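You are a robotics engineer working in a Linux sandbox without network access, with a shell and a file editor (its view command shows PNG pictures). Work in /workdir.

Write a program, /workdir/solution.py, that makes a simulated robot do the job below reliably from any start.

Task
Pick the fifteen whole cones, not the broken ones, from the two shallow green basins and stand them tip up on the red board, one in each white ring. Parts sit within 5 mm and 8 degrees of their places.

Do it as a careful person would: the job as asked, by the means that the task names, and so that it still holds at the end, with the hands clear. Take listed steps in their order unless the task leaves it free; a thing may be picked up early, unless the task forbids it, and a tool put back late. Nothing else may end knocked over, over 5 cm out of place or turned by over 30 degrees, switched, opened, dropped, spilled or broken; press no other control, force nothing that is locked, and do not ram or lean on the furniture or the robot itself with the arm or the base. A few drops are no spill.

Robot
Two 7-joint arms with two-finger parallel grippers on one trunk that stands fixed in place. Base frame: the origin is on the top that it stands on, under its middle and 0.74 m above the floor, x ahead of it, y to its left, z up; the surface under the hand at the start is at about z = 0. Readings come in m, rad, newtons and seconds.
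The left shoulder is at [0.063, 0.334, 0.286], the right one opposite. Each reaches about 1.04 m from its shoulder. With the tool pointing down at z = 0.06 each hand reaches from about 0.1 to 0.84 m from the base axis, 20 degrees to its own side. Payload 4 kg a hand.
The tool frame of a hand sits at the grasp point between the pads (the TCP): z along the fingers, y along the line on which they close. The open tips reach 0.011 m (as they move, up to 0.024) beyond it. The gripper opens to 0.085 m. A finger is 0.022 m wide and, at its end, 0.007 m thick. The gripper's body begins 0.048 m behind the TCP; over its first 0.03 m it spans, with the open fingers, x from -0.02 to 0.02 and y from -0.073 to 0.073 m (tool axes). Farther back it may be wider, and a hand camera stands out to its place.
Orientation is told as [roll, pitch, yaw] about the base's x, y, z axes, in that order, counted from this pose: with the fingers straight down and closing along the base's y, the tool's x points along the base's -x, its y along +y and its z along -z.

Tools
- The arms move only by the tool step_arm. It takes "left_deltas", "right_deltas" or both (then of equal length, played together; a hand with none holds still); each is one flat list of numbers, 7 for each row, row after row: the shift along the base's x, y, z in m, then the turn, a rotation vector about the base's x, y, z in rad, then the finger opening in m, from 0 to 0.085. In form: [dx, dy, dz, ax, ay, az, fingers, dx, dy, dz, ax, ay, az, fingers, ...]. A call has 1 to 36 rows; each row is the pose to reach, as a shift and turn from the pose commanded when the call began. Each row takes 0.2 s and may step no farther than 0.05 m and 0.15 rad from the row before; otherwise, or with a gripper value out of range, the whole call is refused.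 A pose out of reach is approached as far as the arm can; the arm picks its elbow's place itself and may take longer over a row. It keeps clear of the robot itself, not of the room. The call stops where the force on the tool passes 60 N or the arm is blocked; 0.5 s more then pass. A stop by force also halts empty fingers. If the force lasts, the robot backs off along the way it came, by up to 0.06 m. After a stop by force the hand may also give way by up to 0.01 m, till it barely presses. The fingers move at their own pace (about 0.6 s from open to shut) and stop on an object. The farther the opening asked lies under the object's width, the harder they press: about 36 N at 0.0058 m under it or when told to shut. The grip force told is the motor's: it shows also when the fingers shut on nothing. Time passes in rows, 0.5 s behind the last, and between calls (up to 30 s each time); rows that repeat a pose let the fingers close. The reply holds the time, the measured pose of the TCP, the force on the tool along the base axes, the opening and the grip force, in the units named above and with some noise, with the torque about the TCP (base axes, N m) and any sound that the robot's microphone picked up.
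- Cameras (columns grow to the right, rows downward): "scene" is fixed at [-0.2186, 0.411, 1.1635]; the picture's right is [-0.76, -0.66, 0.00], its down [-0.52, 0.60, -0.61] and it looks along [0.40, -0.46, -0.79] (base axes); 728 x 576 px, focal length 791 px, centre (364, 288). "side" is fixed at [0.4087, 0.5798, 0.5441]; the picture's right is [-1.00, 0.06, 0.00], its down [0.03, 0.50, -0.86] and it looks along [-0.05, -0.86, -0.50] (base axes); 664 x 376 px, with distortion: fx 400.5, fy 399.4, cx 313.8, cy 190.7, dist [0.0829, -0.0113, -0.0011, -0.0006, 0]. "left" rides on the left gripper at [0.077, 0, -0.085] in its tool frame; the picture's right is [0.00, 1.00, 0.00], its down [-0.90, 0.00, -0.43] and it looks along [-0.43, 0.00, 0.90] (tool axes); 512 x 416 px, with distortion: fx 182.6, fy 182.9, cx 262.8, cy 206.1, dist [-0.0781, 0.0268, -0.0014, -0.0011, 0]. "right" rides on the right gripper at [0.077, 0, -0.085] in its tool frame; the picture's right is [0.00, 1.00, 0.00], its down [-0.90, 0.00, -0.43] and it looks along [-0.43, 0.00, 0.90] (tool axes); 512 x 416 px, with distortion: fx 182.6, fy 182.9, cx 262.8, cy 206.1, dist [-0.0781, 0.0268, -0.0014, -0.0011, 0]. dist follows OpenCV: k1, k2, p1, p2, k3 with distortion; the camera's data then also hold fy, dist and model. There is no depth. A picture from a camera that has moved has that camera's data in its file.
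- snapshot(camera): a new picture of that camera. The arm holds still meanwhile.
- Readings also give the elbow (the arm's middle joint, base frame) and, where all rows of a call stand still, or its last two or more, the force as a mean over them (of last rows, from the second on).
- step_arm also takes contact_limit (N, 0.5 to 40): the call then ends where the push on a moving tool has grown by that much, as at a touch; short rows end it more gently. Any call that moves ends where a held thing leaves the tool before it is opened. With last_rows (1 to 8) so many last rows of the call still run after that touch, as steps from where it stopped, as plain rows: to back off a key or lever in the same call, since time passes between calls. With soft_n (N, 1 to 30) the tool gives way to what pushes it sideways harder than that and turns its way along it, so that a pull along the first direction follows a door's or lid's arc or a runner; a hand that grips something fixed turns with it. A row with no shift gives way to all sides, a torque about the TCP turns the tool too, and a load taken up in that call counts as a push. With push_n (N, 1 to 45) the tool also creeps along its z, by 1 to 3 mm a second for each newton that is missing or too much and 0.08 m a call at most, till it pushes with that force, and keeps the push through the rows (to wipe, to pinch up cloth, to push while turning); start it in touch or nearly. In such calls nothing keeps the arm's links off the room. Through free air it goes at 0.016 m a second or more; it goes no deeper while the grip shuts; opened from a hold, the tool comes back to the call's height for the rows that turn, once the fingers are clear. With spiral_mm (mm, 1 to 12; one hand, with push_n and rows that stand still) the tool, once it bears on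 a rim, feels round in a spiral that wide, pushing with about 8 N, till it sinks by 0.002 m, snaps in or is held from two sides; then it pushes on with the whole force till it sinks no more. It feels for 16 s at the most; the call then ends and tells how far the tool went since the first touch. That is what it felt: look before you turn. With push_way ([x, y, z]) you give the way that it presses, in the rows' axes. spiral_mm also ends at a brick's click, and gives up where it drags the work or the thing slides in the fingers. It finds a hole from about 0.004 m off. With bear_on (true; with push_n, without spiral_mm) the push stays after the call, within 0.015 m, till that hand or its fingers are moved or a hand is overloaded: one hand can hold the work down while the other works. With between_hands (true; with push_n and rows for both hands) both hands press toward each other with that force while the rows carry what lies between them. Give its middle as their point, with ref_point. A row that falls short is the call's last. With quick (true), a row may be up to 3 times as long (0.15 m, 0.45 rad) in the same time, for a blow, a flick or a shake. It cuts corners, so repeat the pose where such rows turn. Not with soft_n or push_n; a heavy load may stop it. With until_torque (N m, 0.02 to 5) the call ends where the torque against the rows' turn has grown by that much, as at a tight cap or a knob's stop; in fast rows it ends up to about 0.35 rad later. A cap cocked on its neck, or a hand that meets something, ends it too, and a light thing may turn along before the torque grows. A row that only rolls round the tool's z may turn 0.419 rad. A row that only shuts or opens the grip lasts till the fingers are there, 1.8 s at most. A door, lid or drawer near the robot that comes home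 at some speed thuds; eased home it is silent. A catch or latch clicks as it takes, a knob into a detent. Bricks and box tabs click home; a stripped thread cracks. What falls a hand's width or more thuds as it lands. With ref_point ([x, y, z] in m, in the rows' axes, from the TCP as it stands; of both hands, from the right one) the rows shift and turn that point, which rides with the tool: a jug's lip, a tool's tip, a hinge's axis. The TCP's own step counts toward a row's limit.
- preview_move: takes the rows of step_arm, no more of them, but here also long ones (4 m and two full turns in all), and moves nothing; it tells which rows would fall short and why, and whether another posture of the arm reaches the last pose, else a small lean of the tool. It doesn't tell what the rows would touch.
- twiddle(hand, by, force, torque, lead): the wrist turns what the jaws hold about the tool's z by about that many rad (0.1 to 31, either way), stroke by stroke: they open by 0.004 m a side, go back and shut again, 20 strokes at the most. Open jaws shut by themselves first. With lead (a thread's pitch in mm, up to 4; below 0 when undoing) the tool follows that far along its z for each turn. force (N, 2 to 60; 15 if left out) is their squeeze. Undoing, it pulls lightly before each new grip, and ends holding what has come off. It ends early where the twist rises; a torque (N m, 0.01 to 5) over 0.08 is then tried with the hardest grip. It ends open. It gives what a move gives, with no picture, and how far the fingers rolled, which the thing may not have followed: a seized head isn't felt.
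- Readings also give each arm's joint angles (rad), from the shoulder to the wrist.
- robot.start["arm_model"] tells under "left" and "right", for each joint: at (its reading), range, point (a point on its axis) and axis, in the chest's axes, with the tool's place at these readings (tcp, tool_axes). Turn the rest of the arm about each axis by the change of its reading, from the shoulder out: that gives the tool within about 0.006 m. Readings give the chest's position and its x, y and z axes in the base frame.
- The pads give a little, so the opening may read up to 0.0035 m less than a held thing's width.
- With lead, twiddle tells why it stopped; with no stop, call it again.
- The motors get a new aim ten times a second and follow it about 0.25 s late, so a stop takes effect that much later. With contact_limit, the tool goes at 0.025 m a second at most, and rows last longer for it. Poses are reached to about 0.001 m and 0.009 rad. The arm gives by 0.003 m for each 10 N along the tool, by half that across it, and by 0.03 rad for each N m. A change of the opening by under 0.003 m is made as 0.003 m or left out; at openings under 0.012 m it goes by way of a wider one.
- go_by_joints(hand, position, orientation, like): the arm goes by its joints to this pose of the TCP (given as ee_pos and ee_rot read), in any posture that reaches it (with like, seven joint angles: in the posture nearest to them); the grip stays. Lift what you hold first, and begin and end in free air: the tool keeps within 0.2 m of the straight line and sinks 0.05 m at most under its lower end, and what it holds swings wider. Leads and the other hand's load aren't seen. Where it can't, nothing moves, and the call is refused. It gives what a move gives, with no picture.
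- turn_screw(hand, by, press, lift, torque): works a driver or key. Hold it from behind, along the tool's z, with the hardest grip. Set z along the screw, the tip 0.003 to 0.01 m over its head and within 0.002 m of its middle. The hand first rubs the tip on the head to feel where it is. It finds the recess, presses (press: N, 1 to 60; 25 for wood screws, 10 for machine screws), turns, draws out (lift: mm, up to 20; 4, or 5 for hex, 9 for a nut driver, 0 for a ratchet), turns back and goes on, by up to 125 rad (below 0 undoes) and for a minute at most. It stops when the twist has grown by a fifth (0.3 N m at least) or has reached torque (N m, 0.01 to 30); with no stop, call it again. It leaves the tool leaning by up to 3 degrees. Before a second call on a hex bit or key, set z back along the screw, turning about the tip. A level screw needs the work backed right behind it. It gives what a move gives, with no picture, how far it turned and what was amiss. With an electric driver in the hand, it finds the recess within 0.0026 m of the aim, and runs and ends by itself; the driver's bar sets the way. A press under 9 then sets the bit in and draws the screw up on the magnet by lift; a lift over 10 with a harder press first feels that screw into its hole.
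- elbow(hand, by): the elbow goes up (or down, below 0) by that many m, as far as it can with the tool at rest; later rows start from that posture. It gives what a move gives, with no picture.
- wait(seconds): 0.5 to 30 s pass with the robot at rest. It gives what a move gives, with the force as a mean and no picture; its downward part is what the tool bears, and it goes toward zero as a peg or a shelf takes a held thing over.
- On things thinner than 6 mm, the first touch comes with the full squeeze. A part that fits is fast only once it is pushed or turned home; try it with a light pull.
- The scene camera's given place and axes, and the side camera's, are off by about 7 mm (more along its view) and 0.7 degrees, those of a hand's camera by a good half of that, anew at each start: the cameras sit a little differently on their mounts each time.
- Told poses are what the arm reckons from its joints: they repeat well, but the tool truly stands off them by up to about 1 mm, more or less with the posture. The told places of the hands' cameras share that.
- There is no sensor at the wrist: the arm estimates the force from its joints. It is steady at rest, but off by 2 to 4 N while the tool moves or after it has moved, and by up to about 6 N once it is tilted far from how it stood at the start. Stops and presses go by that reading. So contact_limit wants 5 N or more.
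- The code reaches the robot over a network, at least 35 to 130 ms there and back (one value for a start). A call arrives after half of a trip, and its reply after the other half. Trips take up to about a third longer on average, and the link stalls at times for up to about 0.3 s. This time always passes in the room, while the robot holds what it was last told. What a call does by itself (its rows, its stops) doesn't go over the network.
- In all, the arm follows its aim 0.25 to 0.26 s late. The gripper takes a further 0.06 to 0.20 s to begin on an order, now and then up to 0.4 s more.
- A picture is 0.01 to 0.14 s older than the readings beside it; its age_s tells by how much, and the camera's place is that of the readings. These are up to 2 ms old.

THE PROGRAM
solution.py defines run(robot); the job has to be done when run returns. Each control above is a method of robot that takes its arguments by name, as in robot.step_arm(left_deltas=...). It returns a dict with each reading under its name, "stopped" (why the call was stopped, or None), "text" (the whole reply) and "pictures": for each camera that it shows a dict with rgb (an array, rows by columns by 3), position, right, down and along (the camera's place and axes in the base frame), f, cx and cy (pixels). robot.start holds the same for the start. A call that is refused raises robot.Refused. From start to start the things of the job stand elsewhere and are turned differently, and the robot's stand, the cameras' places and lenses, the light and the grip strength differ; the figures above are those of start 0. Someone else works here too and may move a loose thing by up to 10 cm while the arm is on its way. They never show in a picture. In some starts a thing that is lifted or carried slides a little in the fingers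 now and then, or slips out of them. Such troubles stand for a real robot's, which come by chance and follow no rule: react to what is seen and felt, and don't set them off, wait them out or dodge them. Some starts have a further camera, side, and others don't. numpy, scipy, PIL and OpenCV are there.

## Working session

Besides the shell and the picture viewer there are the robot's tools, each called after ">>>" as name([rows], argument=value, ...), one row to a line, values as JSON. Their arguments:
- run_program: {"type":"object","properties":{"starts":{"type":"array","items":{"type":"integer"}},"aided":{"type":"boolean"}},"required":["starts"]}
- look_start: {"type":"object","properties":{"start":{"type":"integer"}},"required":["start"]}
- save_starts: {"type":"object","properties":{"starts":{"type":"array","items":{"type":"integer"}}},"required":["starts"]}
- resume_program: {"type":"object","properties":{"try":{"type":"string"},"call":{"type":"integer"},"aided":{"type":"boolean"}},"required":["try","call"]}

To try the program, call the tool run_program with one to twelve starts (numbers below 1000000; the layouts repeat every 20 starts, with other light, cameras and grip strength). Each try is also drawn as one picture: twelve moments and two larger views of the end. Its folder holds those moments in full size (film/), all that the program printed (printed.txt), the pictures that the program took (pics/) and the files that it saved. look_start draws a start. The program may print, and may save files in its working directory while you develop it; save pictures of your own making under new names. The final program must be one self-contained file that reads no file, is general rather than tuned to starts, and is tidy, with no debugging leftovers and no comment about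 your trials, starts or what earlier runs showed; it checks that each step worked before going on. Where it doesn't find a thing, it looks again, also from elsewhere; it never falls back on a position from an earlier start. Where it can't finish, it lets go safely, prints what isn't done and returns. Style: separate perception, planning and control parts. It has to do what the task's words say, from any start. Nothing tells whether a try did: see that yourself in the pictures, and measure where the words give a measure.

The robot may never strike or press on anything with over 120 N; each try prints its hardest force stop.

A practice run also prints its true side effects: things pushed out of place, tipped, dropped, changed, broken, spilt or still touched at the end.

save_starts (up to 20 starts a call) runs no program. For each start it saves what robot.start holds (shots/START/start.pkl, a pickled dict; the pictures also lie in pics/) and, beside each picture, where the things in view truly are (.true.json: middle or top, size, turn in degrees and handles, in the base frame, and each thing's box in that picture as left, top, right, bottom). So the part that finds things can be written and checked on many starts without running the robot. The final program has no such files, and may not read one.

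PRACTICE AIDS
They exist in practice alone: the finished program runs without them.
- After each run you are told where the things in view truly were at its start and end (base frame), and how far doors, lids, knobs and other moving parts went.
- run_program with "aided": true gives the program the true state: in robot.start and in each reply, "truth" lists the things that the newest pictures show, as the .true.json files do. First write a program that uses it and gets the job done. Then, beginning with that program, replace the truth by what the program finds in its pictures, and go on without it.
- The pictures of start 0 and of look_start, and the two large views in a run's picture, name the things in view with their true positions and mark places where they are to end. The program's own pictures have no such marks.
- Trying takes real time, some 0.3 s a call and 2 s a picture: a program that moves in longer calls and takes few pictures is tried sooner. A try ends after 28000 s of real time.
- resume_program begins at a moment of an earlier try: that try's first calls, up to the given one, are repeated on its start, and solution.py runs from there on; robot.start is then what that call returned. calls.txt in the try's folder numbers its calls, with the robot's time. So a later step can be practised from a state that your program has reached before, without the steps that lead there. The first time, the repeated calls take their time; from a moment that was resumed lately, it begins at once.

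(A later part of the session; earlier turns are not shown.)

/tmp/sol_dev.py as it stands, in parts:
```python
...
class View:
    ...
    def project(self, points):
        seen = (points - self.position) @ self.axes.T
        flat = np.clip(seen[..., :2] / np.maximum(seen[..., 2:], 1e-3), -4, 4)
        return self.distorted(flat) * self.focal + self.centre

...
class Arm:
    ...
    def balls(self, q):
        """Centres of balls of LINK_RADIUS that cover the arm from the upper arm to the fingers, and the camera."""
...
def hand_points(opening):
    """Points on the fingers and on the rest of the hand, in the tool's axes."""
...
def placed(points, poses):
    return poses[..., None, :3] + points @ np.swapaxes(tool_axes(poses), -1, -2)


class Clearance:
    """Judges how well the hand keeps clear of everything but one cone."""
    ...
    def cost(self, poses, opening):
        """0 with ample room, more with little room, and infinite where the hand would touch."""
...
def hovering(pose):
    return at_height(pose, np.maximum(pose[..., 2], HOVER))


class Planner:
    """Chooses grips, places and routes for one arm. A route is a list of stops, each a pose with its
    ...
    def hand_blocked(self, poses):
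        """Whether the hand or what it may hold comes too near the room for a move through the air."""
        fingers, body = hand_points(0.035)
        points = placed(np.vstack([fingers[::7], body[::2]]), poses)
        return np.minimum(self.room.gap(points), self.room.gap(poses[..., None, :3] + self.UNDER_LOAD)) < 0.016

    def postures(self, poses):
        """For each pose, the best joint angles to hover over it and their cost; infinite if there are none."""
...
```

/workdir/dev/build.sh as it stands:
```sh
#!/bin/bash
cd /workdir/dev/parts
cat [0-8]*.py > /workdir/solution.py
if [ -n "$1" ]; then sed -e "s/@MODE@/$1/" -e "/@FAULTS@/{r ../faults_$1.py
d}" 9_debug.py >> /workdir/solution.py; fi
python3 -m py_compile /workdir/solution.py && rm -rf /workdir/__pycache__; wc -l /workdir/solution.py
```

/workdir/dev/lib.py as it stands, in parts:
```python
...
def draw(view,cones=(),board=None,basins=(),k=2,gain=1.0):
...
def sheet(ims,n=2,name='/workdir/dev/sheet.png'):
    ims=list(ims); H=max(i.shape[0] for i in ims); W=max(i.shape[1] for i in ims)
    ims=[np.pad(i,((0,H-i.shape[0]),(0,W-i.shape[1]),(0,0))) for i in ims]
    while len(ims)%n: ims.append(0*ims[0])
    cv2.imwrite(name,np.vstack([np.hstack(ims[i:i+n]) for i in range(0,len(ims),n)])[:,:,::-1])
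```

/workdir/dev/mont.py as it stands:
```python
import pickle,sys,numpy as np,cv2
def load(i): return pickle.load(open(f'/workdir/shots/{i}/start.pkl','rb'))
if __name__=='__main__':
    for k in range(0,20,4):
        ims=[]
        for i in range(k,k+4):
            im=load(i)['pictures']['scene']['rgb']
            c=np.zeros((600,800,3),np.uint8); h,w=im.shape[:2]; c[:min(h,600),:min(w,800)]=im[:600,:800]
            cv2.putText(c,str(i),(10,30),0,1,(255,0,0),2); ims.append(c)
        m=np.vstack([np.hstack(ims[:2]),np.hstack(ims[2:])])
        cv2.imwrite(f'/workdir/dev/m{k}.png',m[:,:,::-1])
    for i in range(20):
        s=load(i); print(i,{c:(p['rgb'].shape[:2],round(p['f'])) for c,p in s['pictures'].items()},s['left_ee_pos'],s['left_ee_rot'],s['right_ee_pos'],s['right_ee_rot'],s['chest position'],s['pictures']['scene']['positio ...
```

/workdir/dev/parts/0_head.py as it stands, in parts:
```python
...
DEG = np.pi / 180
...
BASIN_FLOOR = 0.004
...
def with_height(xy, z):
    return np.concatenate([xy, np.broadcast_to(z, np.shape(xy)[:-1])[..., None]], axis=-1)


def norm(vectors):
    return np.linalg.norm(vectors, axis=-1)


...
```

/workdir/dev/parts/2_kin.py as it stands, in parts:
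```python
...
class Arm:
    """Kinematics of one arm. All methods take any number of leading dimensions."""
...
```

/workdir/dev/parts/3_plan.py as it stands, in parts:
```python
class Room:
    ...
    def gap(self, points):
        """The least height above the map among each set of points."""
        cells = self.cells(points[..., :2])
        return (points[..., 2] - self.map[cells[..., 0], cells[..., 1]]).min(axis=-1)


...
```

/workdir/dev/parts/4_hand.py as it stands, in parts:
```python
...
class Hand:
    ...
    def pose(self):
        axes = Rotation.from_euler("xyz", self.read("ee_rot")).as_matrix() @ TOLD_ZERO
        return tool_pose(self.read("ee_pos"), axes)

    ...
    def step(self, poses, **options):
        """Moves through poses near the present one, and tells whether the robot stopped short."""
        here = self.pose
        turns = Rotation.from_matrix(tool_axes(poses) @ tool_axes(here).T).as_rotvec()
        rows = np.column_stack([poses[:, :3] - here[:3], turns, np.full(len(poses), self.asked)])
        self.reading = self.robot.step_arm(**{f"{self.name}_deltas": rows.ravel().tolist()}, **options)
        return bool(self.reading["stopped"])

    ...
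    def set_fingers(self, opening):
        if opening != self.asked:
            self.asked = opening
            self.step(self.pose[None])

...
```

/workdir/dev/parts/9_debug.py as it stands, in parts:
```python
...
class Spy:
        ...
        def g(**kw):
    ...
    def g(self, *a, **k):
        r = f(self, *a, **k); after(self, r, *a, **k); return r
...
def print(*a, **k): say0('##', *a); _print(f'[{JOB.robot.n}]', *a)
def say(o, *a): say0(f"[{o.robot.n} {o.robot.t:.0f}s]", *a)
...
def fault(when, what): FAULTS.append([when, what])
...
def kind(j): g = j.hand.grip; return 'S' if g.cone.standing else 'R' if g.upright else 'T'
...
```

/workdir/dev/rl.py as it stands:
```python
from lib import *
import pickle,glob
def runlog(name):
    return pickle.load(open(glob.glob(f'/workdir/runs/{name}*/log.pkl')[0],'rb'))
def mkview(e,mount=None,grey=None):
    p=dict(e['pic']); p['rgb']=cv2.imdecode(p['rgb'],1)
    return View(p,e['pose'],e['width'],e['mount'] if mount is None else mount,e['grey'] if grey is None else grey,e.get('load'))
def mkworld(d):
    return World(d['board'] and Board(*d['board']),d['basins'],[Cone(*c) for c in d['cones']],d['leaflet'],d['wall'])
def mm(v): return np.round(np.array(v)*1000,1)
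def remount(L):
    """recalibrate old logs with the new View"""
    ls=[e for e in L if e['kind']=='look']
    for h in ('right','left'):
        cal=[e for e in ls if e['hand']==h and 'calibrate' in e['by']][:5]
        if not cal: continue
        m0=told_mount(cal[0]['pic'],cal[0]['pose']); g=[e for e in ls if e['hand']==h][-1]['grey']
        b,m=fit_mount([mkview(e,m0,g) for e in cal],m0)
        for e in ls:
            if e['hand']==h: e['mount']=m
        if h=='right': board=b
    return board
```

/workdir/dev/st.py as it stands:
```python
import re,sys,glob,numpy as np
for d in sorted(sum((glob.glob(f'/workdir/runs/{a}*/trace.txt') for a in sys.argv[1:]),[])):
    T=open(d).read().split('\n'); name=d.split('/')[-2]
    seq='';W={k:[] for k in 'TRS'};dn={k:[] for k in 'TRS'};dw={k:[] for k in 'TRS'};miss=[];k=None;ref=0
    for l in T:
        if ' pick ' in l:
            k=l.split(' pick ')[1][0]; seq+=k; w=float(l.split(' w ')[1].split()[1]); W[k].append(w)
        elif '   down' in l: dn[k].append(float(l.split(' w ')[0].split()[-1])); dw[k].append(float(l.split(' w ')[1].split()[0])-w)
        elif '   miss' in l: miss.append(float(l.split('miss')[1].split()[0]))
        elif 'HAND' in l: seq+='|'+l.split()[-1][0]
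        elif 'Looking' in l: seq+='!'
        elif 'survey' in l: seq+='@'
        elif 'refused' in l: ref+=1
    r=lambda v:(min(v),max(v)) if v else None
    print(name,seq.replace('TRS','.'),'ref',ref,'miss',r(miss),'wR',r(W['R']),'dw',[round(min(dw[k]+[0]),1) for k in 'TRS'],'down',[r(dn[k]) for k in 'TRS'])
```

```bash
cd /workdir; python3 dev/st.py 016; grep -n "Looking\|survey\|STOP\|FAULT\|SOUND\|HAND" runs/016_start45/trace.txt | cut -c1-200; echo; grep -n "Looking\|survey\|STOP\|FAULT\|SOUND\|HAND" runs/016_start46/trace.txt | cut -c1-200
```

```text
016_start45 |r@.TR!@ST!@..T.!@.TR!@TT...!@S!@!@SSSSTRTRTRT!@SSSSSSSS.TT.T.|l|r@|l@|r@|l ref 9 miss (0.2, 2.6) wR (14.9, 15.1) dw [-0.4, -1.0, 0.0] down [(-1.4, 1.5), (0.6, 10.6), (-0.7, 1.2)]
016_start46 |r@.!@TR!@.T!@T.T..!@.TR!@T...!@S!@T!@SS.....RS@ ref 4 miss (0.2, 1.9) wR (14.4, 15.6) dw [-0.8, -3.0, -1.1] down [(-0.8, 2.4), (-1.5, 4.0), (-0.4, 3.2)]
1:[2 5s] HAND right
3:[26 47s] survey [ 345.3 -259.7] 89.9 [[277.9, 34.8], [287.4, -587.4]] 0.502 whole 15 broken 3 standing 0 []
11:[61 124s] FAULT next shift
15:[80] STOP go_by_joints stopped (right hand): the held thing left the tool; the commanded pose is now the measured one
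16:## Looking again: the right hand was stopped on its way (stopped (right hand): the held thing left the tool; the commanded pose is now the measured one).
17:[93 188s] survey [ 344.5 -259.9] 89.9 [[277.8, 34.2], [287.0, -587.3]] 0.502 whole 15 broken 3 standing 2 [11.3, 0.8]
22:[111 227s] FAULT lifted drop
23:## Looking again: the cone has slipped out of the fingers.
24:[126 246s] survey [ 344.8 -259.7] 89.9 [[277.9, 34.2], [287.3, -587.4]] 0.502 whole 15 broken 4 standing 2 [1.2, 0.9]
55:[242 519s] FAULT put drop
56:## Looking again: slipped (injected).
57:[257 540s] survey [ 344.9 -259.6] 89.9 [[277.7, 34.6], [287.4, -587.4]] 0.502 whole 15 broken 4 standing 5 [0.8, 1.1, 1.4, 0.6, 0.8]
68:[312 677s] FAULT put drop
69:## Looking again: slipped (injected).
70:[328 700s] survey [ 344.7 -259.7] 89.9 [[277.9, 34.4], [287.3, -587.4]] 0.502 whole 15 broken 4 standing 6 [1.0, 0.8, 0.5, 1.0, 1.3, 0.7]
94:[462 996s] FAULT put drop
95:## Looking again: slipped (injected).
96:[478 1018s] survey [ 344.2 -259.5] 90.0 [[277.9, 33.4], [287.2, -587.4]] 0.501 whole 14 broken 4 standing 7 [0.8, 1.0, 0.7, 1.4, 0.6, 1.5, 1.0]
98:[526] STOP go_by_joints stopped (right hand): the held thing left the tool; the commanded pose is now the measured one
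99:## Looking again: the right hand was stopped on its way (stopped (right hand): the held thing left the tool; the commanded pose is now the measured one).
100:[539 1111s] survey [ 344.8 -259.8] 89.9 [[277.8, 33.2], [286.8, -587.6]] 0.502 whole 13 broken 3 standing 6 [0.9, 0.9, 1.4, 1.4, 0.7, 0.8]
101:## Looking again: a cone isn't where it should be.
102:[558 1141s] survey [ 344.3 -259.7] 89.9 [[277.7, 33.3], [286.9, -587.5]] 0.501 whole 14 broken 3 standing 6 [0.9, 0.9, 1.2, 1.5, 0.6, 0.9]
125:## Looking again: a cone isn't where it should be.
126:[739 1502s] survey [ 344.3 -259.7] 90.0 [[277.5, 33.5], [286.9, -587.2]] 0.501 whole 15 broken 3 standing 11 [75.5, 0.6, 146.8, 78.4, 87.6, 101.1, 0.7, 1.0, 76.3, 96.5, 81.5]
179:[1002 2050s] HAND left
180:[1009 2061s] HAND right
181:[1021 2078s] survey [ 344.6 -259.5] 89.9 [[277.7, 33.5], [286.9, -587.5]] 0.502 whole 15 broken 3 standing 14 [0.8, 1.2, 0.4, 0.4, 1.2, 2.5, 0.7, 1.7, 2.2, 0.3, 0.5, 2.0, 0.6, 0.9]
182:[1022 2086s] HAND left
183:[1035 2107s] survey [ 344.9 -259.2] 89.9 [[277.4, 34.1], [287.3, -585.7]] 0.502 whole 15 broken 3 standing 14 [1.1, 0.4, 0.2, 0.4, 1.6, 2.0, 0.5, 1.5, 2.3, 0.1, 0.3, 0.4, 1.0, 0.9]
184:[1037 2118s] HAND right
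185:[1049 2135s] survey [ 344.6 -259.6] 89.9 [[277.6, 33.1], [287.4, -587.4]] 0.502 whole 15 broken 3 standing 14 [0.7, 1.4, 1.2, 0.3, 0.3, 1.6, 0.6, 2.4, 0.3, 2.0, 0.4, 0.6, 1.8, 0.8]
186:[1050 2143s] HAND left

1:[3 6s] HAND right
3:[29 48s] survey [ 344.4 -359.4] 90.0 [[332.0, -663.4], [299.8, -28.4]] 0.533 whole 15 broken 3 standing 0 []
11:[63 126s] FAULT next shift
12:## Looking again: a cone isn't where it should be.
13:[78 148s] survey [ 344.6 -360. ] 89.9 [[331.4, -663.1], [300.6, -29.3]] 0.532 whole 15 broken 3 standing 1 [1.2]
17:[97] STOP step_arm stopped in row 8 (right hand): the held thing left the tool; the commanded pose is now the measured one
19:## Looking again: a cone isn't where it should be.
20:[117 237s] survey [ 344.7 -359.7] 90.0 [[332.5, -663.2], [300.3, -27.9]] 0.532 whole 15 broken 3 standing 1 [0.9]
29:[157 326s] FAULT lifted drop
30:## Looking again: the cone has slipped out of the fingers.
31:[172 345s] survey [ 345.2 -360.3] 90.0 [[331.3, -663.3], [301.2, -28.7]] 0.532 whole 15 broken 3 standing 2 [2.1, 1.3]
55:[300 613s] FAULT put drop
56:## Looking again: slipped (injected).
57:[315 633s] survey [ 344.7 -359.6] 90.0 [[332.2, -663.4], [300.0, -28.2]] 0.532 whole 15 broken 3 standing 5 [0.9, 1.8, 1.0, 1.7, 1.0]
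68:[372 770s] FAULT put drop
69:## Looking again: slipped (injected).
70:[387 790s] survey [ 344.5 -359.6] 90.0 [[332.0, -663.1], [300.9, -28.4]] 0.532 whole 15 broken 3 standing 6 [0.4, 0.8, 1.7, 0.9, 1.7, 1.1]
95:[501 1077s] FAULT put drop
96:## Looking again: slipped (injected).
97:[516 1098s] survey [ 344.9 -359.6] 90.0 [[332.3, -662.9], [300.6, -28.4]] 0.532 whole 14 broken 3 standing 7 [0.4, 0.8, 1.3, 1.8, 1.0, 1.6, 1.2]
100:[572] STOP step_arm stopped in row 1 (right hand): the held thing left the tool; the commanded pose is now the measured one
101:## Looking again: the fingers closed to 0.0160 m, not on a cone of 0.0190 m.
102:[586 1196s] survey [ 344.6 -359.5] 90.0 [[332.2, -663.1], [300.8, -28.1]] 0.532 whole 14 broken 3 standing 7 [0.4, 1.5, 1.0, 1.8, 74.9, 1.7, 1.1]
105:## Looking again: a cone isn't where it should be.
106:[638 1277s] survey [ 344.9 -359.6] 90.0 [[332.1, -663.5], [300.7, -28.0]] 0.532 whole 15 broken 3 standing 9 [0.5, 0.8, 1.5, 1.7, 0.9, 75.0, 1.7, 1.1, 261.5]
154:[886 1822s] survey [ 344.6 -359.5] 89.9 [[332.6, -663.1], [300.3, -28.1]] 0.534 whole 15 broken 3 standing 15 [1.0, 0.3, 1.0, 0.7, 1.3, 1.8, 1.0, 0.2, 1.2, 2.0, 0.8, 1.9, 1.1, 1.7, 1.2]
```

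View /workdir/runs/016_start45/film.png

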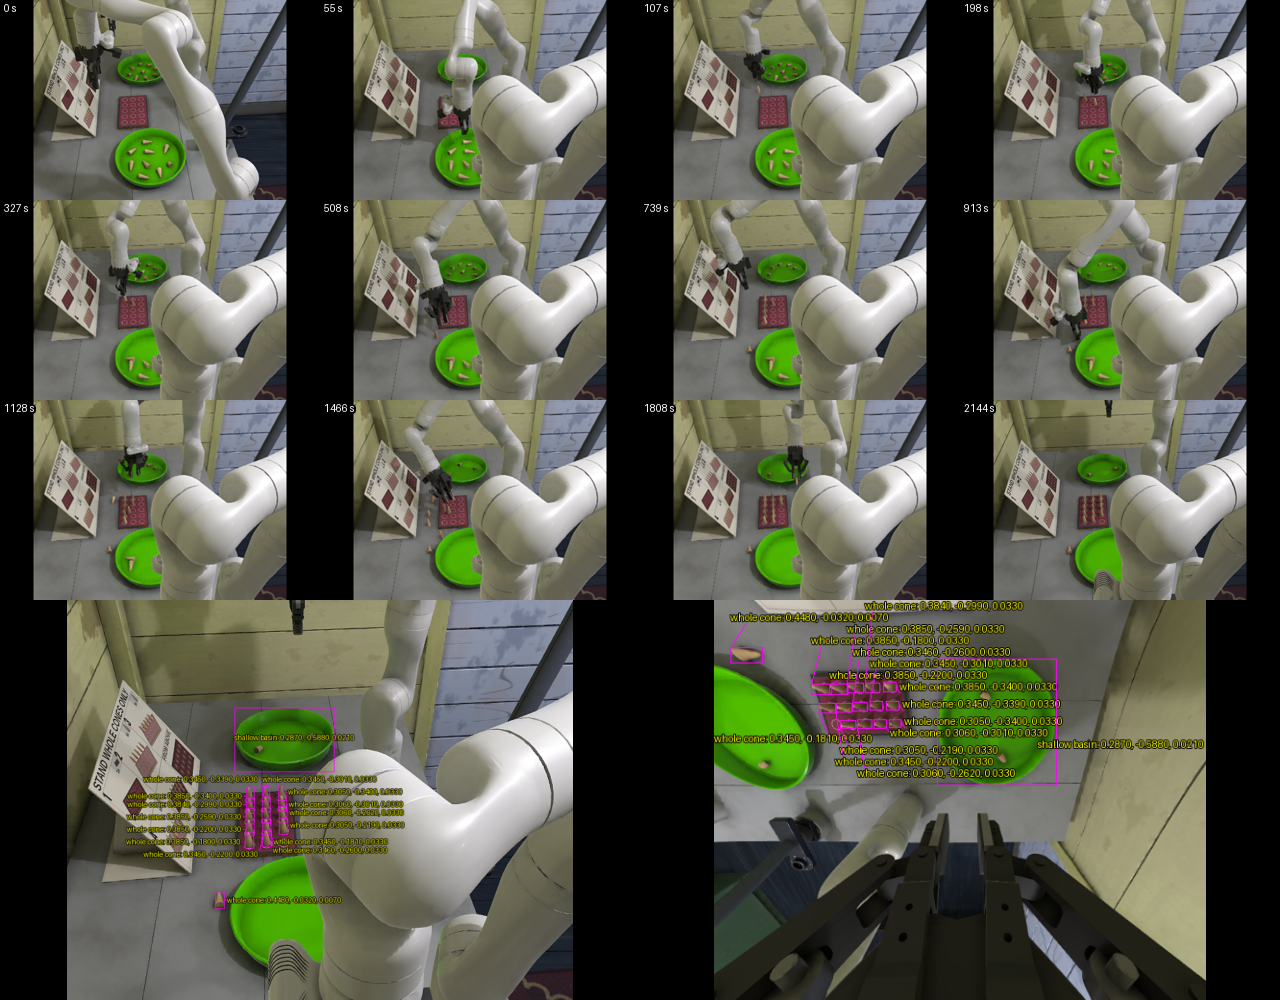

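```bash
cd /workdir/dev; cat > t1.py <<'E'
from rl import *
from mont import load
L=runlog('016_start45'); es=[e for e in L if e['kind']=='world']
for e in es:
    W=mkworld(e['world']); print(e['n'],[(mm(c.spot).tolist(),round(c.yaw/DEG),c.floor,c.whole) for c in W.cones if not c.standing and (not c.whole or c.floor!=BASIN_FLOOR)])
e=es[-1]; W=mkworld(e['world']); s=load(5); cone=[c for c in W.cones if c.whole and not c.standing][0]
arms={h:Arm(h,s) for h in('left','right')}
print(W.span,W.leaflet)
for h in arms:
    o='left' if h=='right' else 'right'
    P=Planner(arms[h],e['q'][h],W,arms[o].balls(e['q'][o])); C=Clearance(W,cone)
    for fam in (raising_grips,shifting_grips,crowded_grips):
        G=[g for g in fam(cone) if g]; poses=np.array([g.pose for g in G])
        cl=np.array([C.cost(poses[i:i+1],G[i].opening)[0] for i in range(len(G))]); pc=P.postures(poses)[1]
        f,b=hand_points(.032)
        print(h,fam.__name__,len(G),np.isfinite(cl).sum(),np.isfinite(pc).sum(),np.isfinite(cl+pc).sum(),(C.wide.gap(placed(b,poses))>.004).sum(),(~P.hand_blocked(hovering(poses))).sum())
E
python3 t1.py; sed -n '94,126p' ../runs/016_start45/trace.txt | cut -c1-170; sed -n '14,19p;95,106p' ../runs/016_start46/trace.txt | cut -c1-170
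```

```text
26 [([221.6, -603.3], 221, 0.004, False), ([370.6, -552.6], 230, 0.004, False), ([199.3, 77.6], 297, 0.004, False)]
93 [([370.2, -552.3], 231, 0.004, False), ([221.0, -603.2], 222, 0.004, False), ([199.1, 76.9], 300, 0.004, False)]
126 [([370.6, -552.5], 230, 0.004, False), ([221.0, -603.4], 222, 0.004, False), ([199.4, 77.0], 299, 0.004, False), ([355.1, 31.4], 339, 0.004, False)]
257 [([221.4, -603.5], 222, 0.004, False), ([370.5, -552.8], 231, 0.004, False), ([199.5, 77.9], 296, 0.004, False), ([354.7, 31.9], 338, 0.004, False)]
328 [([370.3, -552.4], 233, 0.004, False), ([221.0, -603.4], 222, 0.004, False), ([199.5, 77.4], 296, 0.004, False), ([442.5, -16.7], 281, 0.0, True), ([354.9, 31.8], 339, 0.004, False)]
478 [([210.5, -162.1], 303, 0.0, True), ([359.4, -241.3], 327, 0.012, True), ([221.0, -603.3], 222, 0.004, False), ([370.4, -552.6], 231, 0.004, False), ([199.4, 76.9], 300, 0.004, False), ([444.9, -13.5], 276, 0.0, True), ([354.4, 29.4], 341, 0.004, False)]
539 [([211.1, -162.0], 303, 0.0, True), ([359.9, -241.3], 327, 0.012, True), ([443.7, -333.6], 281, 0.0, True), ([220.5, -603.8], 221, 0.004, False), ([370.2, -552.7], 231, 0.004, False), ([199.8, 76.9], 296, 0.004, False)]
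558 [([210.4, -162.0], 303, 0.0, True), ([359.8, -240.6], 322, 0.012, True), ([443.7, -332.9], 276, 0.0, True), ([370.1, -552.5], 232, 0.004, False), ([220.8, -603.3], 222, 0.004, False), ([199.3, 76.9], 297, 0.004, False), ([443.9, -12.8], 280, 0.0, True)]
739 [([210.1, -161.8], 303, 0.0, True), ([444.3, -367.4], 86, 0.0, True), ([370.0, -552.4], 232, 0.004, False), ([221.0, -603.1], 222, 0.004, False), ([198.9, 76.8], 299, 0.004, False), ([444.2, -12.5], 279, 0.0, True)]
1021 [([220.8, -603.5], 221, 0.004, False), ([370.1, -552.5], 231, 0.004, False), ([199.6, 77.1], 297, 0.004, False), ([444.3, -12.3], 279, 0.0, True)]
1035 [([446.1, -11.5], 275, 0.0, True), ([199.0, 78.0], 298, 0.004, False), ([221.1, -603.2], 220, 0.004, False), ([369.1, -552.7], 234, 0.004, False)]
1049 [([370.7, -552.6], 231, 0.004, False), ([221.2, -603.5], 221, 0.004, False), ([199.2, 76.7], 298, 0.004, False), ([442.9, -12.9], 279, 0.0, True)]
(np.float64(-0.7779197575865362), np.float64(0.21361360434738558)) 0.5017636917379421
left raising_grips 6 0 0 0 0 6
left shifting_grips 104 0 68 0 68 104
left crowded_grips 260 0 171 0 160 260
right raising_grips 6 0 6 0 0 6
right shifting_grips 104 0 104 0 68 104
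right crowded_grips 260 0 260 0 160 260
[462 996s] FAULT put drop
## Looking again: slipped (injected).
[478 1018s] survey [ 344.2 -259.5] 90.0 [[277.9, 33.4], [287.2, -587.4]] 0.501 whole 14 broken 4 standing 7 [0.8, 1.0, 0.7, 1.4, 0.6, 1.5, 1.0]
[523 1087s] r pick S [ 345.4 -259. ] [45.  0. -0.] w 16.5 16.8 17.2 err [ 0.4 -0.   0. ] w tilt 0
[526] STOP go_by_joints stopped (right hand): the held thing left the tool; the commanded pose is now the measured one
## Looking again: the right hand was stopped on its way (stopped (right hand): the held thing left the tool; the commanded pose is now the measured one).
[539 1111s] survey [ 344.8 -259.8] 89.9 [[277.8, 33.2], [286.8, -587.6]] 0.502 whole 13 broken 3 standing 6 [0.9, 0.9, 1.4, 1.4, 0.7, 0.8]
## Looking again: a cone isn't where it should be.
[558 1141s] survey [ 344.3 -259.7] 89.9 [[277.7, 33.3], [286.9, -587.5]] 0.501 whole 14 broken 3 standing 6 [0.9, 0.9, 1.2, 1.5, 0.6, 0.9]
[602 1204s] r pick S [ 384.5 -220.7] [45.  0. -0.] w 16.5 16.8 18.4 err [-0.5 -0.7  0. ] w tilt 0
[605 1216s]    down [ 460.  -239.5] [150.   0.  -0.] 0.0 w 16.8 18.1 [ 0.7 -0.9  0.3]
[613 1227s] r pick S [ 346.2 -300.2] [150.   0.  -0.] w 16.5 16.3 17.2 err [ 0.2 -0.2  0. ] w tilt 0
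[617 1238s]    down [ 460.  -179.7] [150.   0.  -0.] 0.7 w 16.3 17.1 [-0.2  0.1  0.4]
[625 1249s] r pick S [ 385.7 -300.5] [135.   0.  -0.] w 16.5 16.8 17.7 err [ 0.7 -0.5  0. ] w tilt 0
[629 1259s]    down [ 440.  -419.6] [120.   0.  -0.] -0.6 w 16.8 17.0 [ 0.1 -0.6  3.5]
[637 1270s] r pick S [ 384.9 -179. ] [180.   0.  -0.] w 16.5 16.1 17.4 err [0.9 0.  0. ] w tilt 0
[640 1278s]    down [400.  -99.6] [165.   0.  -0.] 0.1 w 16.1 18.1 [-0.7 -1.2  0.2]
[651 1297s] r pick T [358.1  63.3] [83. -6.  0.] w 19.0 19.6 17.7 err [ 0.1 -0.7 -0.9] w tilt 99
[654 1311s]    down [ 151.5 -128.3] [-44.  -6.   0.] -0.5 w 19.6 18.0 [ 0.6 -0.9  0. ]
[662 1326s] r pick R [ 162.8 -141.3] [136.   0. -58.] w 15.2 15.1 18.5 err [ 0.8 -0.3  0.1] w tilt 99
[667 1343s]    down [ 380.  -400.5] [90. -0. 41.] 10.6 w 15.1 18.9 [ 1.8 -3.   0.3]
[674 1358s] r pick T [363.4  26.7] [160.  -0.  28.] w 19.0 19.6 17.7 err [-2.6  0.7  0.1] w tilt 99
[677 1368s]    down [ 213.9 -216.7] [105.  -0.  28.] 0.9 w 19.6 17.1 [0.3 0.1 1.4]
[686 1385s] r pick R [ 220.8 -244. ] [100.   0. -58.] w 15.2 14.9 18.5 err [ 0.8 -2.  -0.9] w tilt 99
[690 1400s]    down [ 233.5 -226.1] [45. -0. 41.] 2.0 w 14.4 18.5 [ 1.1 -1.8 -0.2]
[698 1414s] r pick T [ 241.7 -652.8] [40. -0. 28.] w 19.0 19.2 17.5 err [-1.3 -0.8 -0.9] w tilt 99
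[701 1425s]    down [ 220.  -275.9] [90. -0. 28.] -0.1 w 19.2 17.3 [ 1.2 -5.   1.6]
[710 1443s] r pick R [ 221.1 -300.4] [ 89.   0. -58.] w 15.2 14.9 18.3 err [ 0.1 -1.4  0.1] w tilt 99
[714 1458s]    down [ 173.5 -146.1] [45. -0. 41.] 3.6 w 13.9 17.4 [ 0.6 -3.6  0.2]
[721 1473s] r pick T [ 376.2 -253.4] [-38.   0.  28.] w 19.0 18.4 17.2 err [ -8.8   5.6 -14.9] w tilt 0
[724 1482s]    down [ 208.1 -322.6] [15.  0. 28.] 0.1 w 18.4 17.0 [ 1.3 -2.2 -2.1]
## Looking again: a cone isn't where it should be.
[739 1502s] survey [ 344.3 -259.7] 90.0 [[277.5, 33.5], [286.9, -587.2]] 0.501 whole 15 broken 3 standing 11 [75.5, 0.6, 146.8, 78.4, 87.6, 101.1, 0.7, 1.0, 76.3, 96.5, 8
[82 164s] r pick T [263.2 -98.3] [96.  6.  0.] w 19.0 19.8 16.8 err [-0.8 -0.3  0.1] w tilt 99
[85 175s]    down [ 465.6 -293. ] [104.   6.   0.] 0.3 w 19.8 17.4 [-1.   2.5  0.1]
[93 198s] r pick R [ 460.7 -278.5] [-74.   0. -58.] w 15.2 15.2 17.0 err [-0.3  1.5  0.1] w tilt 99
[97] STOP step_arm stopped in row 8 (right hand): the held thing left the tool; the commanded pose is now the measured one
[98 212s]    down [ 460.  -319.1] [-90.  -0.  41.] -1.5 w 12.2 0.1 [-0.3  0.5  2.9]
## Looking again: a cone isn't where it should be.
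[501 1077s] FAULT put drop
## Looking again: slipped (injected).
[516 1098s] survey [ 344.9 -359.6] 90.0 [[332.3, -662.9], [300.6, -28.4]] 0.532 whole 14 broken 3 standing 7 [0.4, 0.8, 1.3, 1.8, 1.0, 1.6, 1.2]
[561 1156s] r pick S [ 345.3 -360.5] [45.  0. -0.] w 16.5 16.7 19.2 err [1.3 0.5 0. ] w tilt 0
[564 1164s]    down [ 460.  -359.7] [45.  0. -0.] 0.1 w 16.7 18.3 [0.3 0.6 2.3]
[572] STOP step_arm stopped in row 1 (right hand): the held thing left the tool; the commanded pose is now the measured one
## Looking again: the fingers closed to 0.0160 m, not on a cone of 0.0190 m.
[586 1196s] survey [ 344.6 -359.5] 90.0 [[332.2, -663.1], [300.8, -28.1]] 0.532 whole 14 broken 3 standing 7 [0.4, 1.5, 1.0, 1.8, 74.9, 1.7, 1.1]
[619 1245s] r pick T [ 377.3 -353.5] [-35.  11.   0.] w 19.0 17.5 17.5 err [ -7.7   6.5 -14.9] w tilt 0
[623 1257s]    down [ 149.3 -642.4] [-137.   11.    0.] 2.4 w 16.7 17.9 [ 2.8  0.9 -0.7]
## Looking again: a cone isn't where it should be.
[638 1277s] survey [ 344.9 -359.6] 90.0 [[332.1, -663.5], [300.7, -28.0]] 0.532 whole 15 broken 3 standing 9 [0.5, 0.8, 1.5, 1.7, 0.9, 75.0, 1.7, 1.1, 261.5]
```

```bash
cd /workdir/dev; cat > t1.py <<'E'
from rl import *
ims=[]
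def crop(v,W,c,r=70,k=4):
    im=draw(v,W.cones,k=k,gain=1.3); p=v.project(with_height(np.array(c),.02))*k
    x,y=int(p[0]),int(p[1]); im=np.pad(im,((r*k,)*2,(r*k,)*2,(0,0))); return im[y+r*k//4:y+2*r*k-r*k//4,x+r*k//4:x+2*r*k-r*k//4]
for name,n,ks,c in (('016_start45',478,(0,1),(.36,-.25)),('016_start46',516,(0,1),(.36,-.35)),('016_start45',126,(4,5),(.35,.04))):
    L=runlog(name); iw=[i for i,e in enumerate(L) if e['kind']=='world' and e['n']==n][0]; W=mkworld(L[iw]['world'])
    ls=[e for e in L[:iw] if e['kind']=='look'][-6:]
    for k in ks: ims.append(crop(mkview(ls[k]),W,c)); print(mm(mkview(ls[k]).position))
    print([(mm(t['centre']).tolist(),t['tilt'],t.get('yaw')) for t in ls[ks[0]]['truth'] if norm(np.array(t['centre'][:2])-c)<.06])
sheet([ims[i] for i in (0,2,4,1,3,5)],3)
E
python3 t1.py
```

```text
[ 307.1 -251.5  280.6]
[ 387.2 -251.5  280.7]
[([345.0, -259.0, 33.0], 0, 61.0), ([385.0, -300.0, 33.0], 0, -30.0), ([365.0, -244.0, 33.0], 0, -58.0), ([346.0, -300.0, 33.0], 0, -72.0), ([385.0, -259.0, 33.0], 0, 89.0), ([385.0, -220.0, 33.0], 0, 60.0), ([345.0, -260.0, 6.0], 0, -90.0)]
[ 303.5 -372.9  277.5]
[ 384.4 -372.4  277.6]
[([386.0, -400.0, 33.0], 0, 47.0), ([386.0, -320.0, 33.0], 0, 71.0), ([364.0, -345.0, 33.0], 0, 44.0), ([385.0, -360.0, 33.0], 0, -171.0), ([346.0, -401.0, 33.0], 0, 178.0), ([344.0, -361.0, 33.0], 0, 89.0), ([345.0, -360.0, 6.0], 0, -90.0)]
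[280.    2.2 280.4]
[266.1  81.  280.4]
[([364.0, 29.0, 10.0], 99, -106.0), ([300.0, 57.0, 11.0], 99, 122.0), ([358.0, 64.0, 10.0], 99, -98.0)]
```

View /workdir/dev/sheet.png

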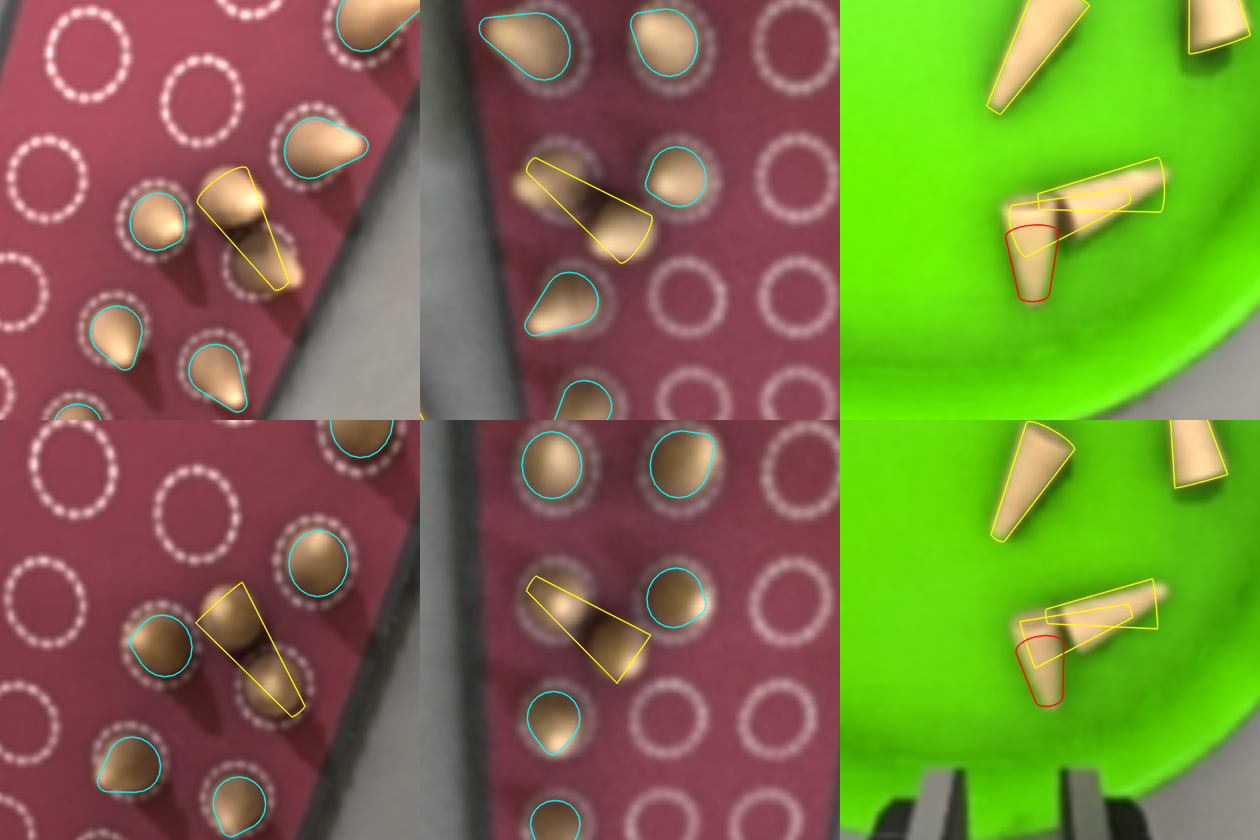

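```bash
cd /workdir/dev; cat > faults_stress.py <<'E'
import random
RND = random.Random(); DROPS = [0]
def throw(j, k):
    h = j.hand; here = h.pose; w = j.world
    way = w.board.centre + [RND.uniform(-.1, .1), RND.uniform(-.15, .15)] - here[:2]
    way = way / norm(way) * min(norm(way), RND.choice([0, .06, .12, .2]))
    n = max(int(norm(way) / .03), 1) + 1
    say(j, '  throw', kind(j), mm(here[:2]), mm(here[:2] + way))
    rows = [[*(way * (i + 1) / n), 0, 0, 0, 0, h.asked if i < n - 2 else .034] for i in range(n)]
    a = h.asked
    h.reading = h.robot.step_arm(**{f"{h.name}_deltas": sum(rows, [])}); h.asked = .034; h.step(h.pose[None]); h.set_fingers(a)
    DROPS[0] += 1; fault(chance, throw)
def chance(j, e, k):
    if not DROPS[0] and e == 'next' and not hasattr(j, 'seeded'): j.seeded = RND.seed(int(j.world.board.centre[0] * 1e7))
    return e in ('put', 'lifted') and j.hand.grip and DROPS[0] < 12 and RND.random() < .11
fault(chance, throw)
E
./build.sh stress
```

```text
1613 /workdir/solution.py
```

>>> run_program(starts=[47,48,49,60], aided=true)

```text
start 47: the program ran to its end; ended at 2011 s after 955 calls; force stops 0; side effects: none; picture: runs/017_start47/film.png
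truly, at the start (base frame, m): whole cone middle [0.207, 0.093, 0.01], turned -83.0 degrees; whole cone middle [0.172, -0.022, 0.01], turned -113.0 degrees; whole cone middle [0.241, -0.015, 0.01], turned -7.0 degrees; whole cone middle [0.247, -0.069, 0.01], turned 7.0 degrees; whole cone middle [0.261, 0.043, 0.01], turned 122.0 degrees; whole cone middle [0.27, 0.105, 0.01], turned -15.0 degrees; whole cone middle [0.319, 0.05, 0.01], turned -97.0 degrees; whole cone middle [0.312, -0.026, 0.01], turned 44.0 degrees; whole cone middle [0.232, -0.518, 0.01], turned -28.0 degrees; whole cone middle [0.212, -0.57, 0.01], turned 180.0 degrees; whole cone middle [0.283, -0.651, 0.01], turned 70.0 degrees; whole cone middle [0.287, -0.573, 0.01], turned 96.0 degrees; whole cone middle [0.367, -0.579, 0.01], turned 161.0 degrees; whole cone middle [0.288, -0.494, 0.01], turned -76.0 degrees; whole cone middle [0.337, -0.636, 0.01], turned 94.0 degrees; broken cone middle [0.341, -0.512, 0.012], turned 83.0 degrees
truly, at the end (base frame, m): whole cone middle [0.345, -0.259, 0.033], turned 1.0 degrees; whole cone middle [0.385, -0.22, 0.033], turned 141.0 degrees; whole cone middle [0.385, -0.299, 0.033], turned 75.0 degrees; whole cone middle [0.385, -0.341, 0.033], turned -55.0 degrees; whole cone middle [0.433, -0.156, 0.007], turned -176.0 degrees; whole cone middle [0.344, -0.22, 0.033], turned -22.0 degrees; whole cone middle [0.384, -0.181, 0.033], turned -70.0 degrees; whole cone middle [0.26, -0.206, 0.006], turned -9.0 degrees; whole cone middle [0.304, -0.3, 0.033], turned -19.0 degrees; whole cone middle [0.345, -0.341, 0.033], turned -69.0 degrees; whole cone middle [0.345, -0.18, 0.033], turned 66.0 degrees; whole cone middle [0.361, -0.382, 0.006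], turned -7.0 degrees; whole cone middle [0.304, -0.261, 0.033], turned 13.0 degrees; whole cone middle [0.384, -0.26, 0.033], turned 131.0 degrees; whole cone middle [0.345, -0.3, 0.033], turned 16.0 degrees; shallow basin middle [0.288, -0.573, 0.021], turned 97.0 degrees
[47] Looking again: the cone has slipped out of the fingers.
[70] Looking again: a cone isn't where it should be.
[141] Looking again: slipped (injected).
[162] Looking again: the cone has slipped out of the fingers.
[194] Looking again: the cone has slipped out of the fingers.
[238] Looking again: the cone has slipped out of the fingers.
[284] Looking again: the cone has slipped out of the fingers.
[329] Looking again: slipped (injected).
[356] Looking again: slipped (injected).
[391] Looking again: a cone isn't where it should be.
[427] Looking again: slipped (injected).
[531] Looking again: the cone has slipped out of the fingers.
[565] Looking again: slipped (injected).
[597] Looking again: slipped (injected).
[948] Not done: 3 of the 15 rings lacked a well-seated cone when last seen, and the board has not passed its final check.
[948] real 1369 cpu 206 robot 2011.4 moves 59

start 48: the program ran to its end; ended at 2679 s after 1397 calls; force stops 0; side effects: none; picture: runs/017_start48/film.png
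truly, at the start (base frame, m): whole cone middle [0.274, -0.02, 0.01], turned -97.0 degrees; whole cone middle [0.211, -0.122, 0.01], turned -127.0 degrees; whole cone middle [0.279, -0.133, 0.01], turned -21.0 degrees; whole cone middle [0.271, -0.186, 0.01], turned -7.0 degrees; whole cone middle [0.313, -0.081, 0.01], turned 108.0 degrees; whole cone middle [0.338, -0.024, 0.01], turned -29.0 degrees; whole cone middle [0.371, -0.089, 0.01], turned -112.0 degrees; whole cone middle [0.346, -0.161, 0.01], turned 29.0 degrees; whole cone middle [0.239, -0.668, 0.01], turned -35.0 degrees; whole cone middle [0.212, -0.717, 0.01], turned 173.0 degrees; whole cone middle [0.272, -0.806, 0.01], turned 63.0 degrees; whole cone middle [0.286, -0.729, 0.01], turned 89.0 degrees; whole cone middle [0.365, -0.745, 0.01], turned 154.0 degrees; whole cone middle [0.298, -0.651, 0.01], turned -84.0 degrees; whole cone middle [0.329, -0.798, 0.01], turned 86.0 degrees; broken cone middle [0.229, -0.779, 0.012], turned 65.0 degrees
truly, at the end (base frame, m): whole cone middle [0.335, -0.371, 0.033], turned 122.0 degrees; whole cone middle [0.254, -0.41, 0.033], turned -120.0 degrees; whole cone middle [0.336, -0.41, 0.033], turned -40.0 degrees; whole cone middle [0.294, -0.33, 0.033], turned -33.0 degrees; whole cone middle [0.295, -0.49, 0.033], turned 64.0 degrees; whole cone middle [0.294, -0.37, 0.033], turned 162.0 degrees; whole cone middle [0.369, -0.087, 0.011], turned -102.0 degrees; whole cone middle [0.372, -0.117, 0.01], turned 82.0 degrees; whole cone middle [0.335, -0.45, 0.033], turned 101.0 degrees; whole cone middle [0.296, -0.45, 0.033], turned 140.0 degrees; whole cone middle [0.255, -0.49, 0.033], turned -16.0 degrees; whole cone middle [0.335, -0.331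, 0.033], turned 4.0 degrees; whole cone middle [0.255, -0.449, 0.033], turned -6.0 degrees; whole cone middle [0.335, -0.49, 0.033], turned -22.0 degrees; whole cone middle [0.295, -0.41, 0.033], turned 135.0 degrees; white cone tray middle [0.22, 0.45, 0.02], turned -90.0 degrees
[37] Looking again: the cone has slipped out of the fingers.
[60] Looking again: slipped (injected).
[118] Looking again: the cone has slipped out of the fingers.
[163] Looking again: the cone has slipped out of the fingers.
[199] Looking again: a cone isn't where it should be.
[271] Looking again: the cone has slipped out of the fingers.
[324] Looking again: the cone has slipped out of the fingers.
[405] Looking again: the cone has slipped out of the fingers.
[452] Looking again: slipped (injected).
[550] Looking again: the cone has slipped out of the fingers.
[601] Looking again: a cone isn't where it should be.
[685] Looking again: slipped (injected).
[735] Looking again: the right hand was stopped on its way (stopped in row 5 (right hand): the held thing left the tool; the commanded pose is now the measured one).
[793] Looking again: a cone isn't where it should be.
[815] Looking again: a cone isn't where it should be.
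[843] Looking again: a cone isn't where it should be.
[1029] Looking again: the cone has slipped out of the fingers.
[1078] Looking again: slipped (injected).
[1293] Looking again: a cone isn't where it should be.
[1360] Looking again: the fingers closed to 0.0160 m, not on a cone of 0.0190 m.
[1388] Not done: 2 of the 15 rings lacked a well-seated cone when last seen, and the board has not passed its final check.
[1388] real 1842 cpu 304 robot 2679.3 moves 62

start 49: the program ran to its end; ended at 1987 s after 999 calls; force stops 0; side effects: none; picture: runs/017_start49/film.png
truly, at the start (base frame, m): whole cone middle [0.334, -0.001, 0.01], turned -110.0 degrees; whole cone middle [0.251, -0.087, 0.01], turned -140.0 degrees; whole cone middle [0.315, -0.112, 0.01], turned -34.0 degrees; whole cone middle [0.296, -0.163, 0.01], turned -20.0 degrees; whole cone middle [0.359, -0.069, 0.01], turned 95.0 degrees; whole cone middle [0.396, -0.019, 0.01], turned -42.0 degrees; whole cone middle [0.414, -0.09, 0.01], turned -124.0 degrees; whole cone middle [0.374, -0.154, 0.01], turned 17.0 degrees; whole cone middle [0.202, -0.693, 0.01], turned -16.0 degrees; whole cone middle [0.193, -0.748, 0.01], turned -168.0 degrees; whole cone middle [0.279, -0.813, 0.01], turned 82.0 degrees; whole cone middle [0.267, -0.736, 0.01], turned 108.0 degrees; whole cone middle [0.346, -0.725, 0.01], turned 173.0 degrees; whole cone middle [0.252, -0.658, 0.01], turned -65.0 degrees; whole cone middle [0.329, -0.787, 0.01], turned 106.0 degrees; broken cone middle [0.229, -0.802, 0.012], turned 84.0 degrees
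truly, at the end (base frame, m): whole cone middle [0.345, -0.45, 0.033], turned -30.0 degrees; whole cone middle [0.385, -0.33, 0.033], turned -106.0 degrees; whole cone middle [0.385, -0.45, 0.033], turned 45.0 degrees; whole cone middle [0.384, -0.168, 0.011], turned 91.0 degrees; whole cone middle [0.385, -0.49, 0.033], turned -153.0 degrees; whole cone middle [0.345, -0.41, 0.033], turned 102.0 degrees; whole cone middle [0.43, -0.095, 0.011], turned 152.0 degrees; whole cone middle [0.423, -0.138, 0.01], turned 78.0 degrees; whole cone middle [0.386, -0.409, 0.033], turned -31.0 degrees; whole cone middle [0.346, -0.37, 0.033], turned 139.0 degrees; whole cone middle [0.346, -0.33, 0.033], turned -76.0 degrees; whole cone middle [0.385, -0.37, 0.033], turned -63.0 degrees; whole cone middle [0.314, -0.585, 0.007], turned -104.0 degrees; whole cone middle [0.345, -0.489, 0.033], turned 136.0 degrees; whole cone middle [0.305, -0.491, 0.033], turned -78.0 degrees; white cone tray middle [0.27, 0.45, 0.02], turned -90.0 degrees
[37] Looking again: the cone has slipped out of the fingers.
[59] Looking again: the cone has slipped out of the fingers.
[151] Looking again: the cone has slipped out of the fingers.
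[172] Looking again: the cone has slipped out of the fingers.
[396] Looking again: the cone has slipped out of the fingers.
[451] Looking again: a cone has turned up where there was none.
[518] Looking again: a cone isn't where it should be.
[652] Looking again: slipped (injected).
[719] Looking again: slipped (injected).
[803] Looking again: slipped (injected).
[999] Not done: 4 of the 15 rings lacked a well-seated cone when last seen, and the board has not passed its final check.
[999] real 1344 cpu 209 robot 1987.0 moves 54

start 60: the program ran to its end; ended at 2044 s after 1028 calls; force stops 0; side effects: none; picture: runs/017_start60/film.png
truly, at the start (base frame, m): whole cone middle [0.245, 0.125, 0.01], turned -76.0 degrees; whole cone middle [0.224, 0.007, 0.01], turned -106.0 degrees; whole cone middle [0.292, 0.022, 0.01], turned 0.0 degrees; whole cone middle [0.304, -0.031, 0.01], turned 14.0 degrees; whole cone middle [0.304, 0.082, 0.01], turned 129.0 degrees; whole cone middle [0.307, 0.144, 0.01], turned -8.0 degrees; whole cone middle [0.361, 0.096, 0.01], turned -90.0 degrees; whole cone middle [0.364, 0.02, 0.01], turned 50.0 degrees; whole cone middle [0.208, -0.531, 0.01], turned -24.0 degrees; whole cone middle [0.192, -0.585, 0.01], turned -176.0 degrees; whole cone middle [0.269, -0.66, 0.01], turned 75.0 degrees; whole cone middle [0.267, -0.582, 0.01], turned 100.0 degrees; whole cone middle [0.347, -0.582, 0.01], turned 166.0 degrees; whole cone middle [0.262, -0.503, 0.01], turned -72.0 degrees; whole cone middle [0.322, -0.641, 0.01], turned 98.0 degrees; broken cone middle [0.317, -0.517, 0.012], turned 87.0 degrees
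truly, at the end (base frame, m): whole cone middle [0.304, -0.26, 0.033], turned -28.0 degrees; whole cone middle [0.385, -0.261, 0.033], turned 90.0 degrees; whole cone middle [0.385, -0.221, 0.033], turned 77.0 degrees; whole cone middle [0.305, -0.219, 0.033], turned -118.0 degrees; whole cone middle [0.344, -0.18, 0.033], turned -59.0 degrees; whole cone middle [0.386, -0.34, 0.033], turned 62.0 degrees; whole cone middle [0.346, -0.262, 0.033], turned -179.0 degrees; whole cone middle [0.385, -0.18, 0.033], turned 154.0 degrees; whole cone middle [0.346, -0.34, 0.033], turned -111.0 degrees; whole cone middle [0.431, -0.198, 0.006], turned 2.0 degrees; whole cone middle [0.305, -0.181, 0.033], turned 106.0 degrees; whole cone middle [0.305, -0.3, 0.033], turned 2.0 degrees; whole cone middle [0.346, -0.299, 0.033], turned -90.0 degrees; whole cone middle [0.385, -0.3, 0.033], turned 92.0 degrees; whole cone middle [0.345, -0.22, 0.033], turned -75.0 degrees; green cone tray middle [0.27, 0.49, 0.02], turned -90.0 degrees
[93] Looking again: the cone has slipped out of the fingers.
[143] Looking again: slipped (injected).
[281] Looking again: slipped (injected).
[328] Looking again: slipped (injected).
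[375] Looking again: slipped (injected).
[542] Looking again: the cone has slipped out of the fingers.
[569] Looking again: slipped (injected).
[684] Looking again: slipped (injected).
[747] Looking again: the cone has slipped out of the fingers.
[762] Looking again: a cone isn't where it should be.
[834] Looking again: a cone isn't where it should be.
[860] Looking again: a cone isn't where it should be.
[1028] Not done: 1 of the 15 rings lacked a well-seated cone when last seen, and the board has not passed its final check.
[1028] real 1355 cpu 189 robot 2043.6 moves 55
```

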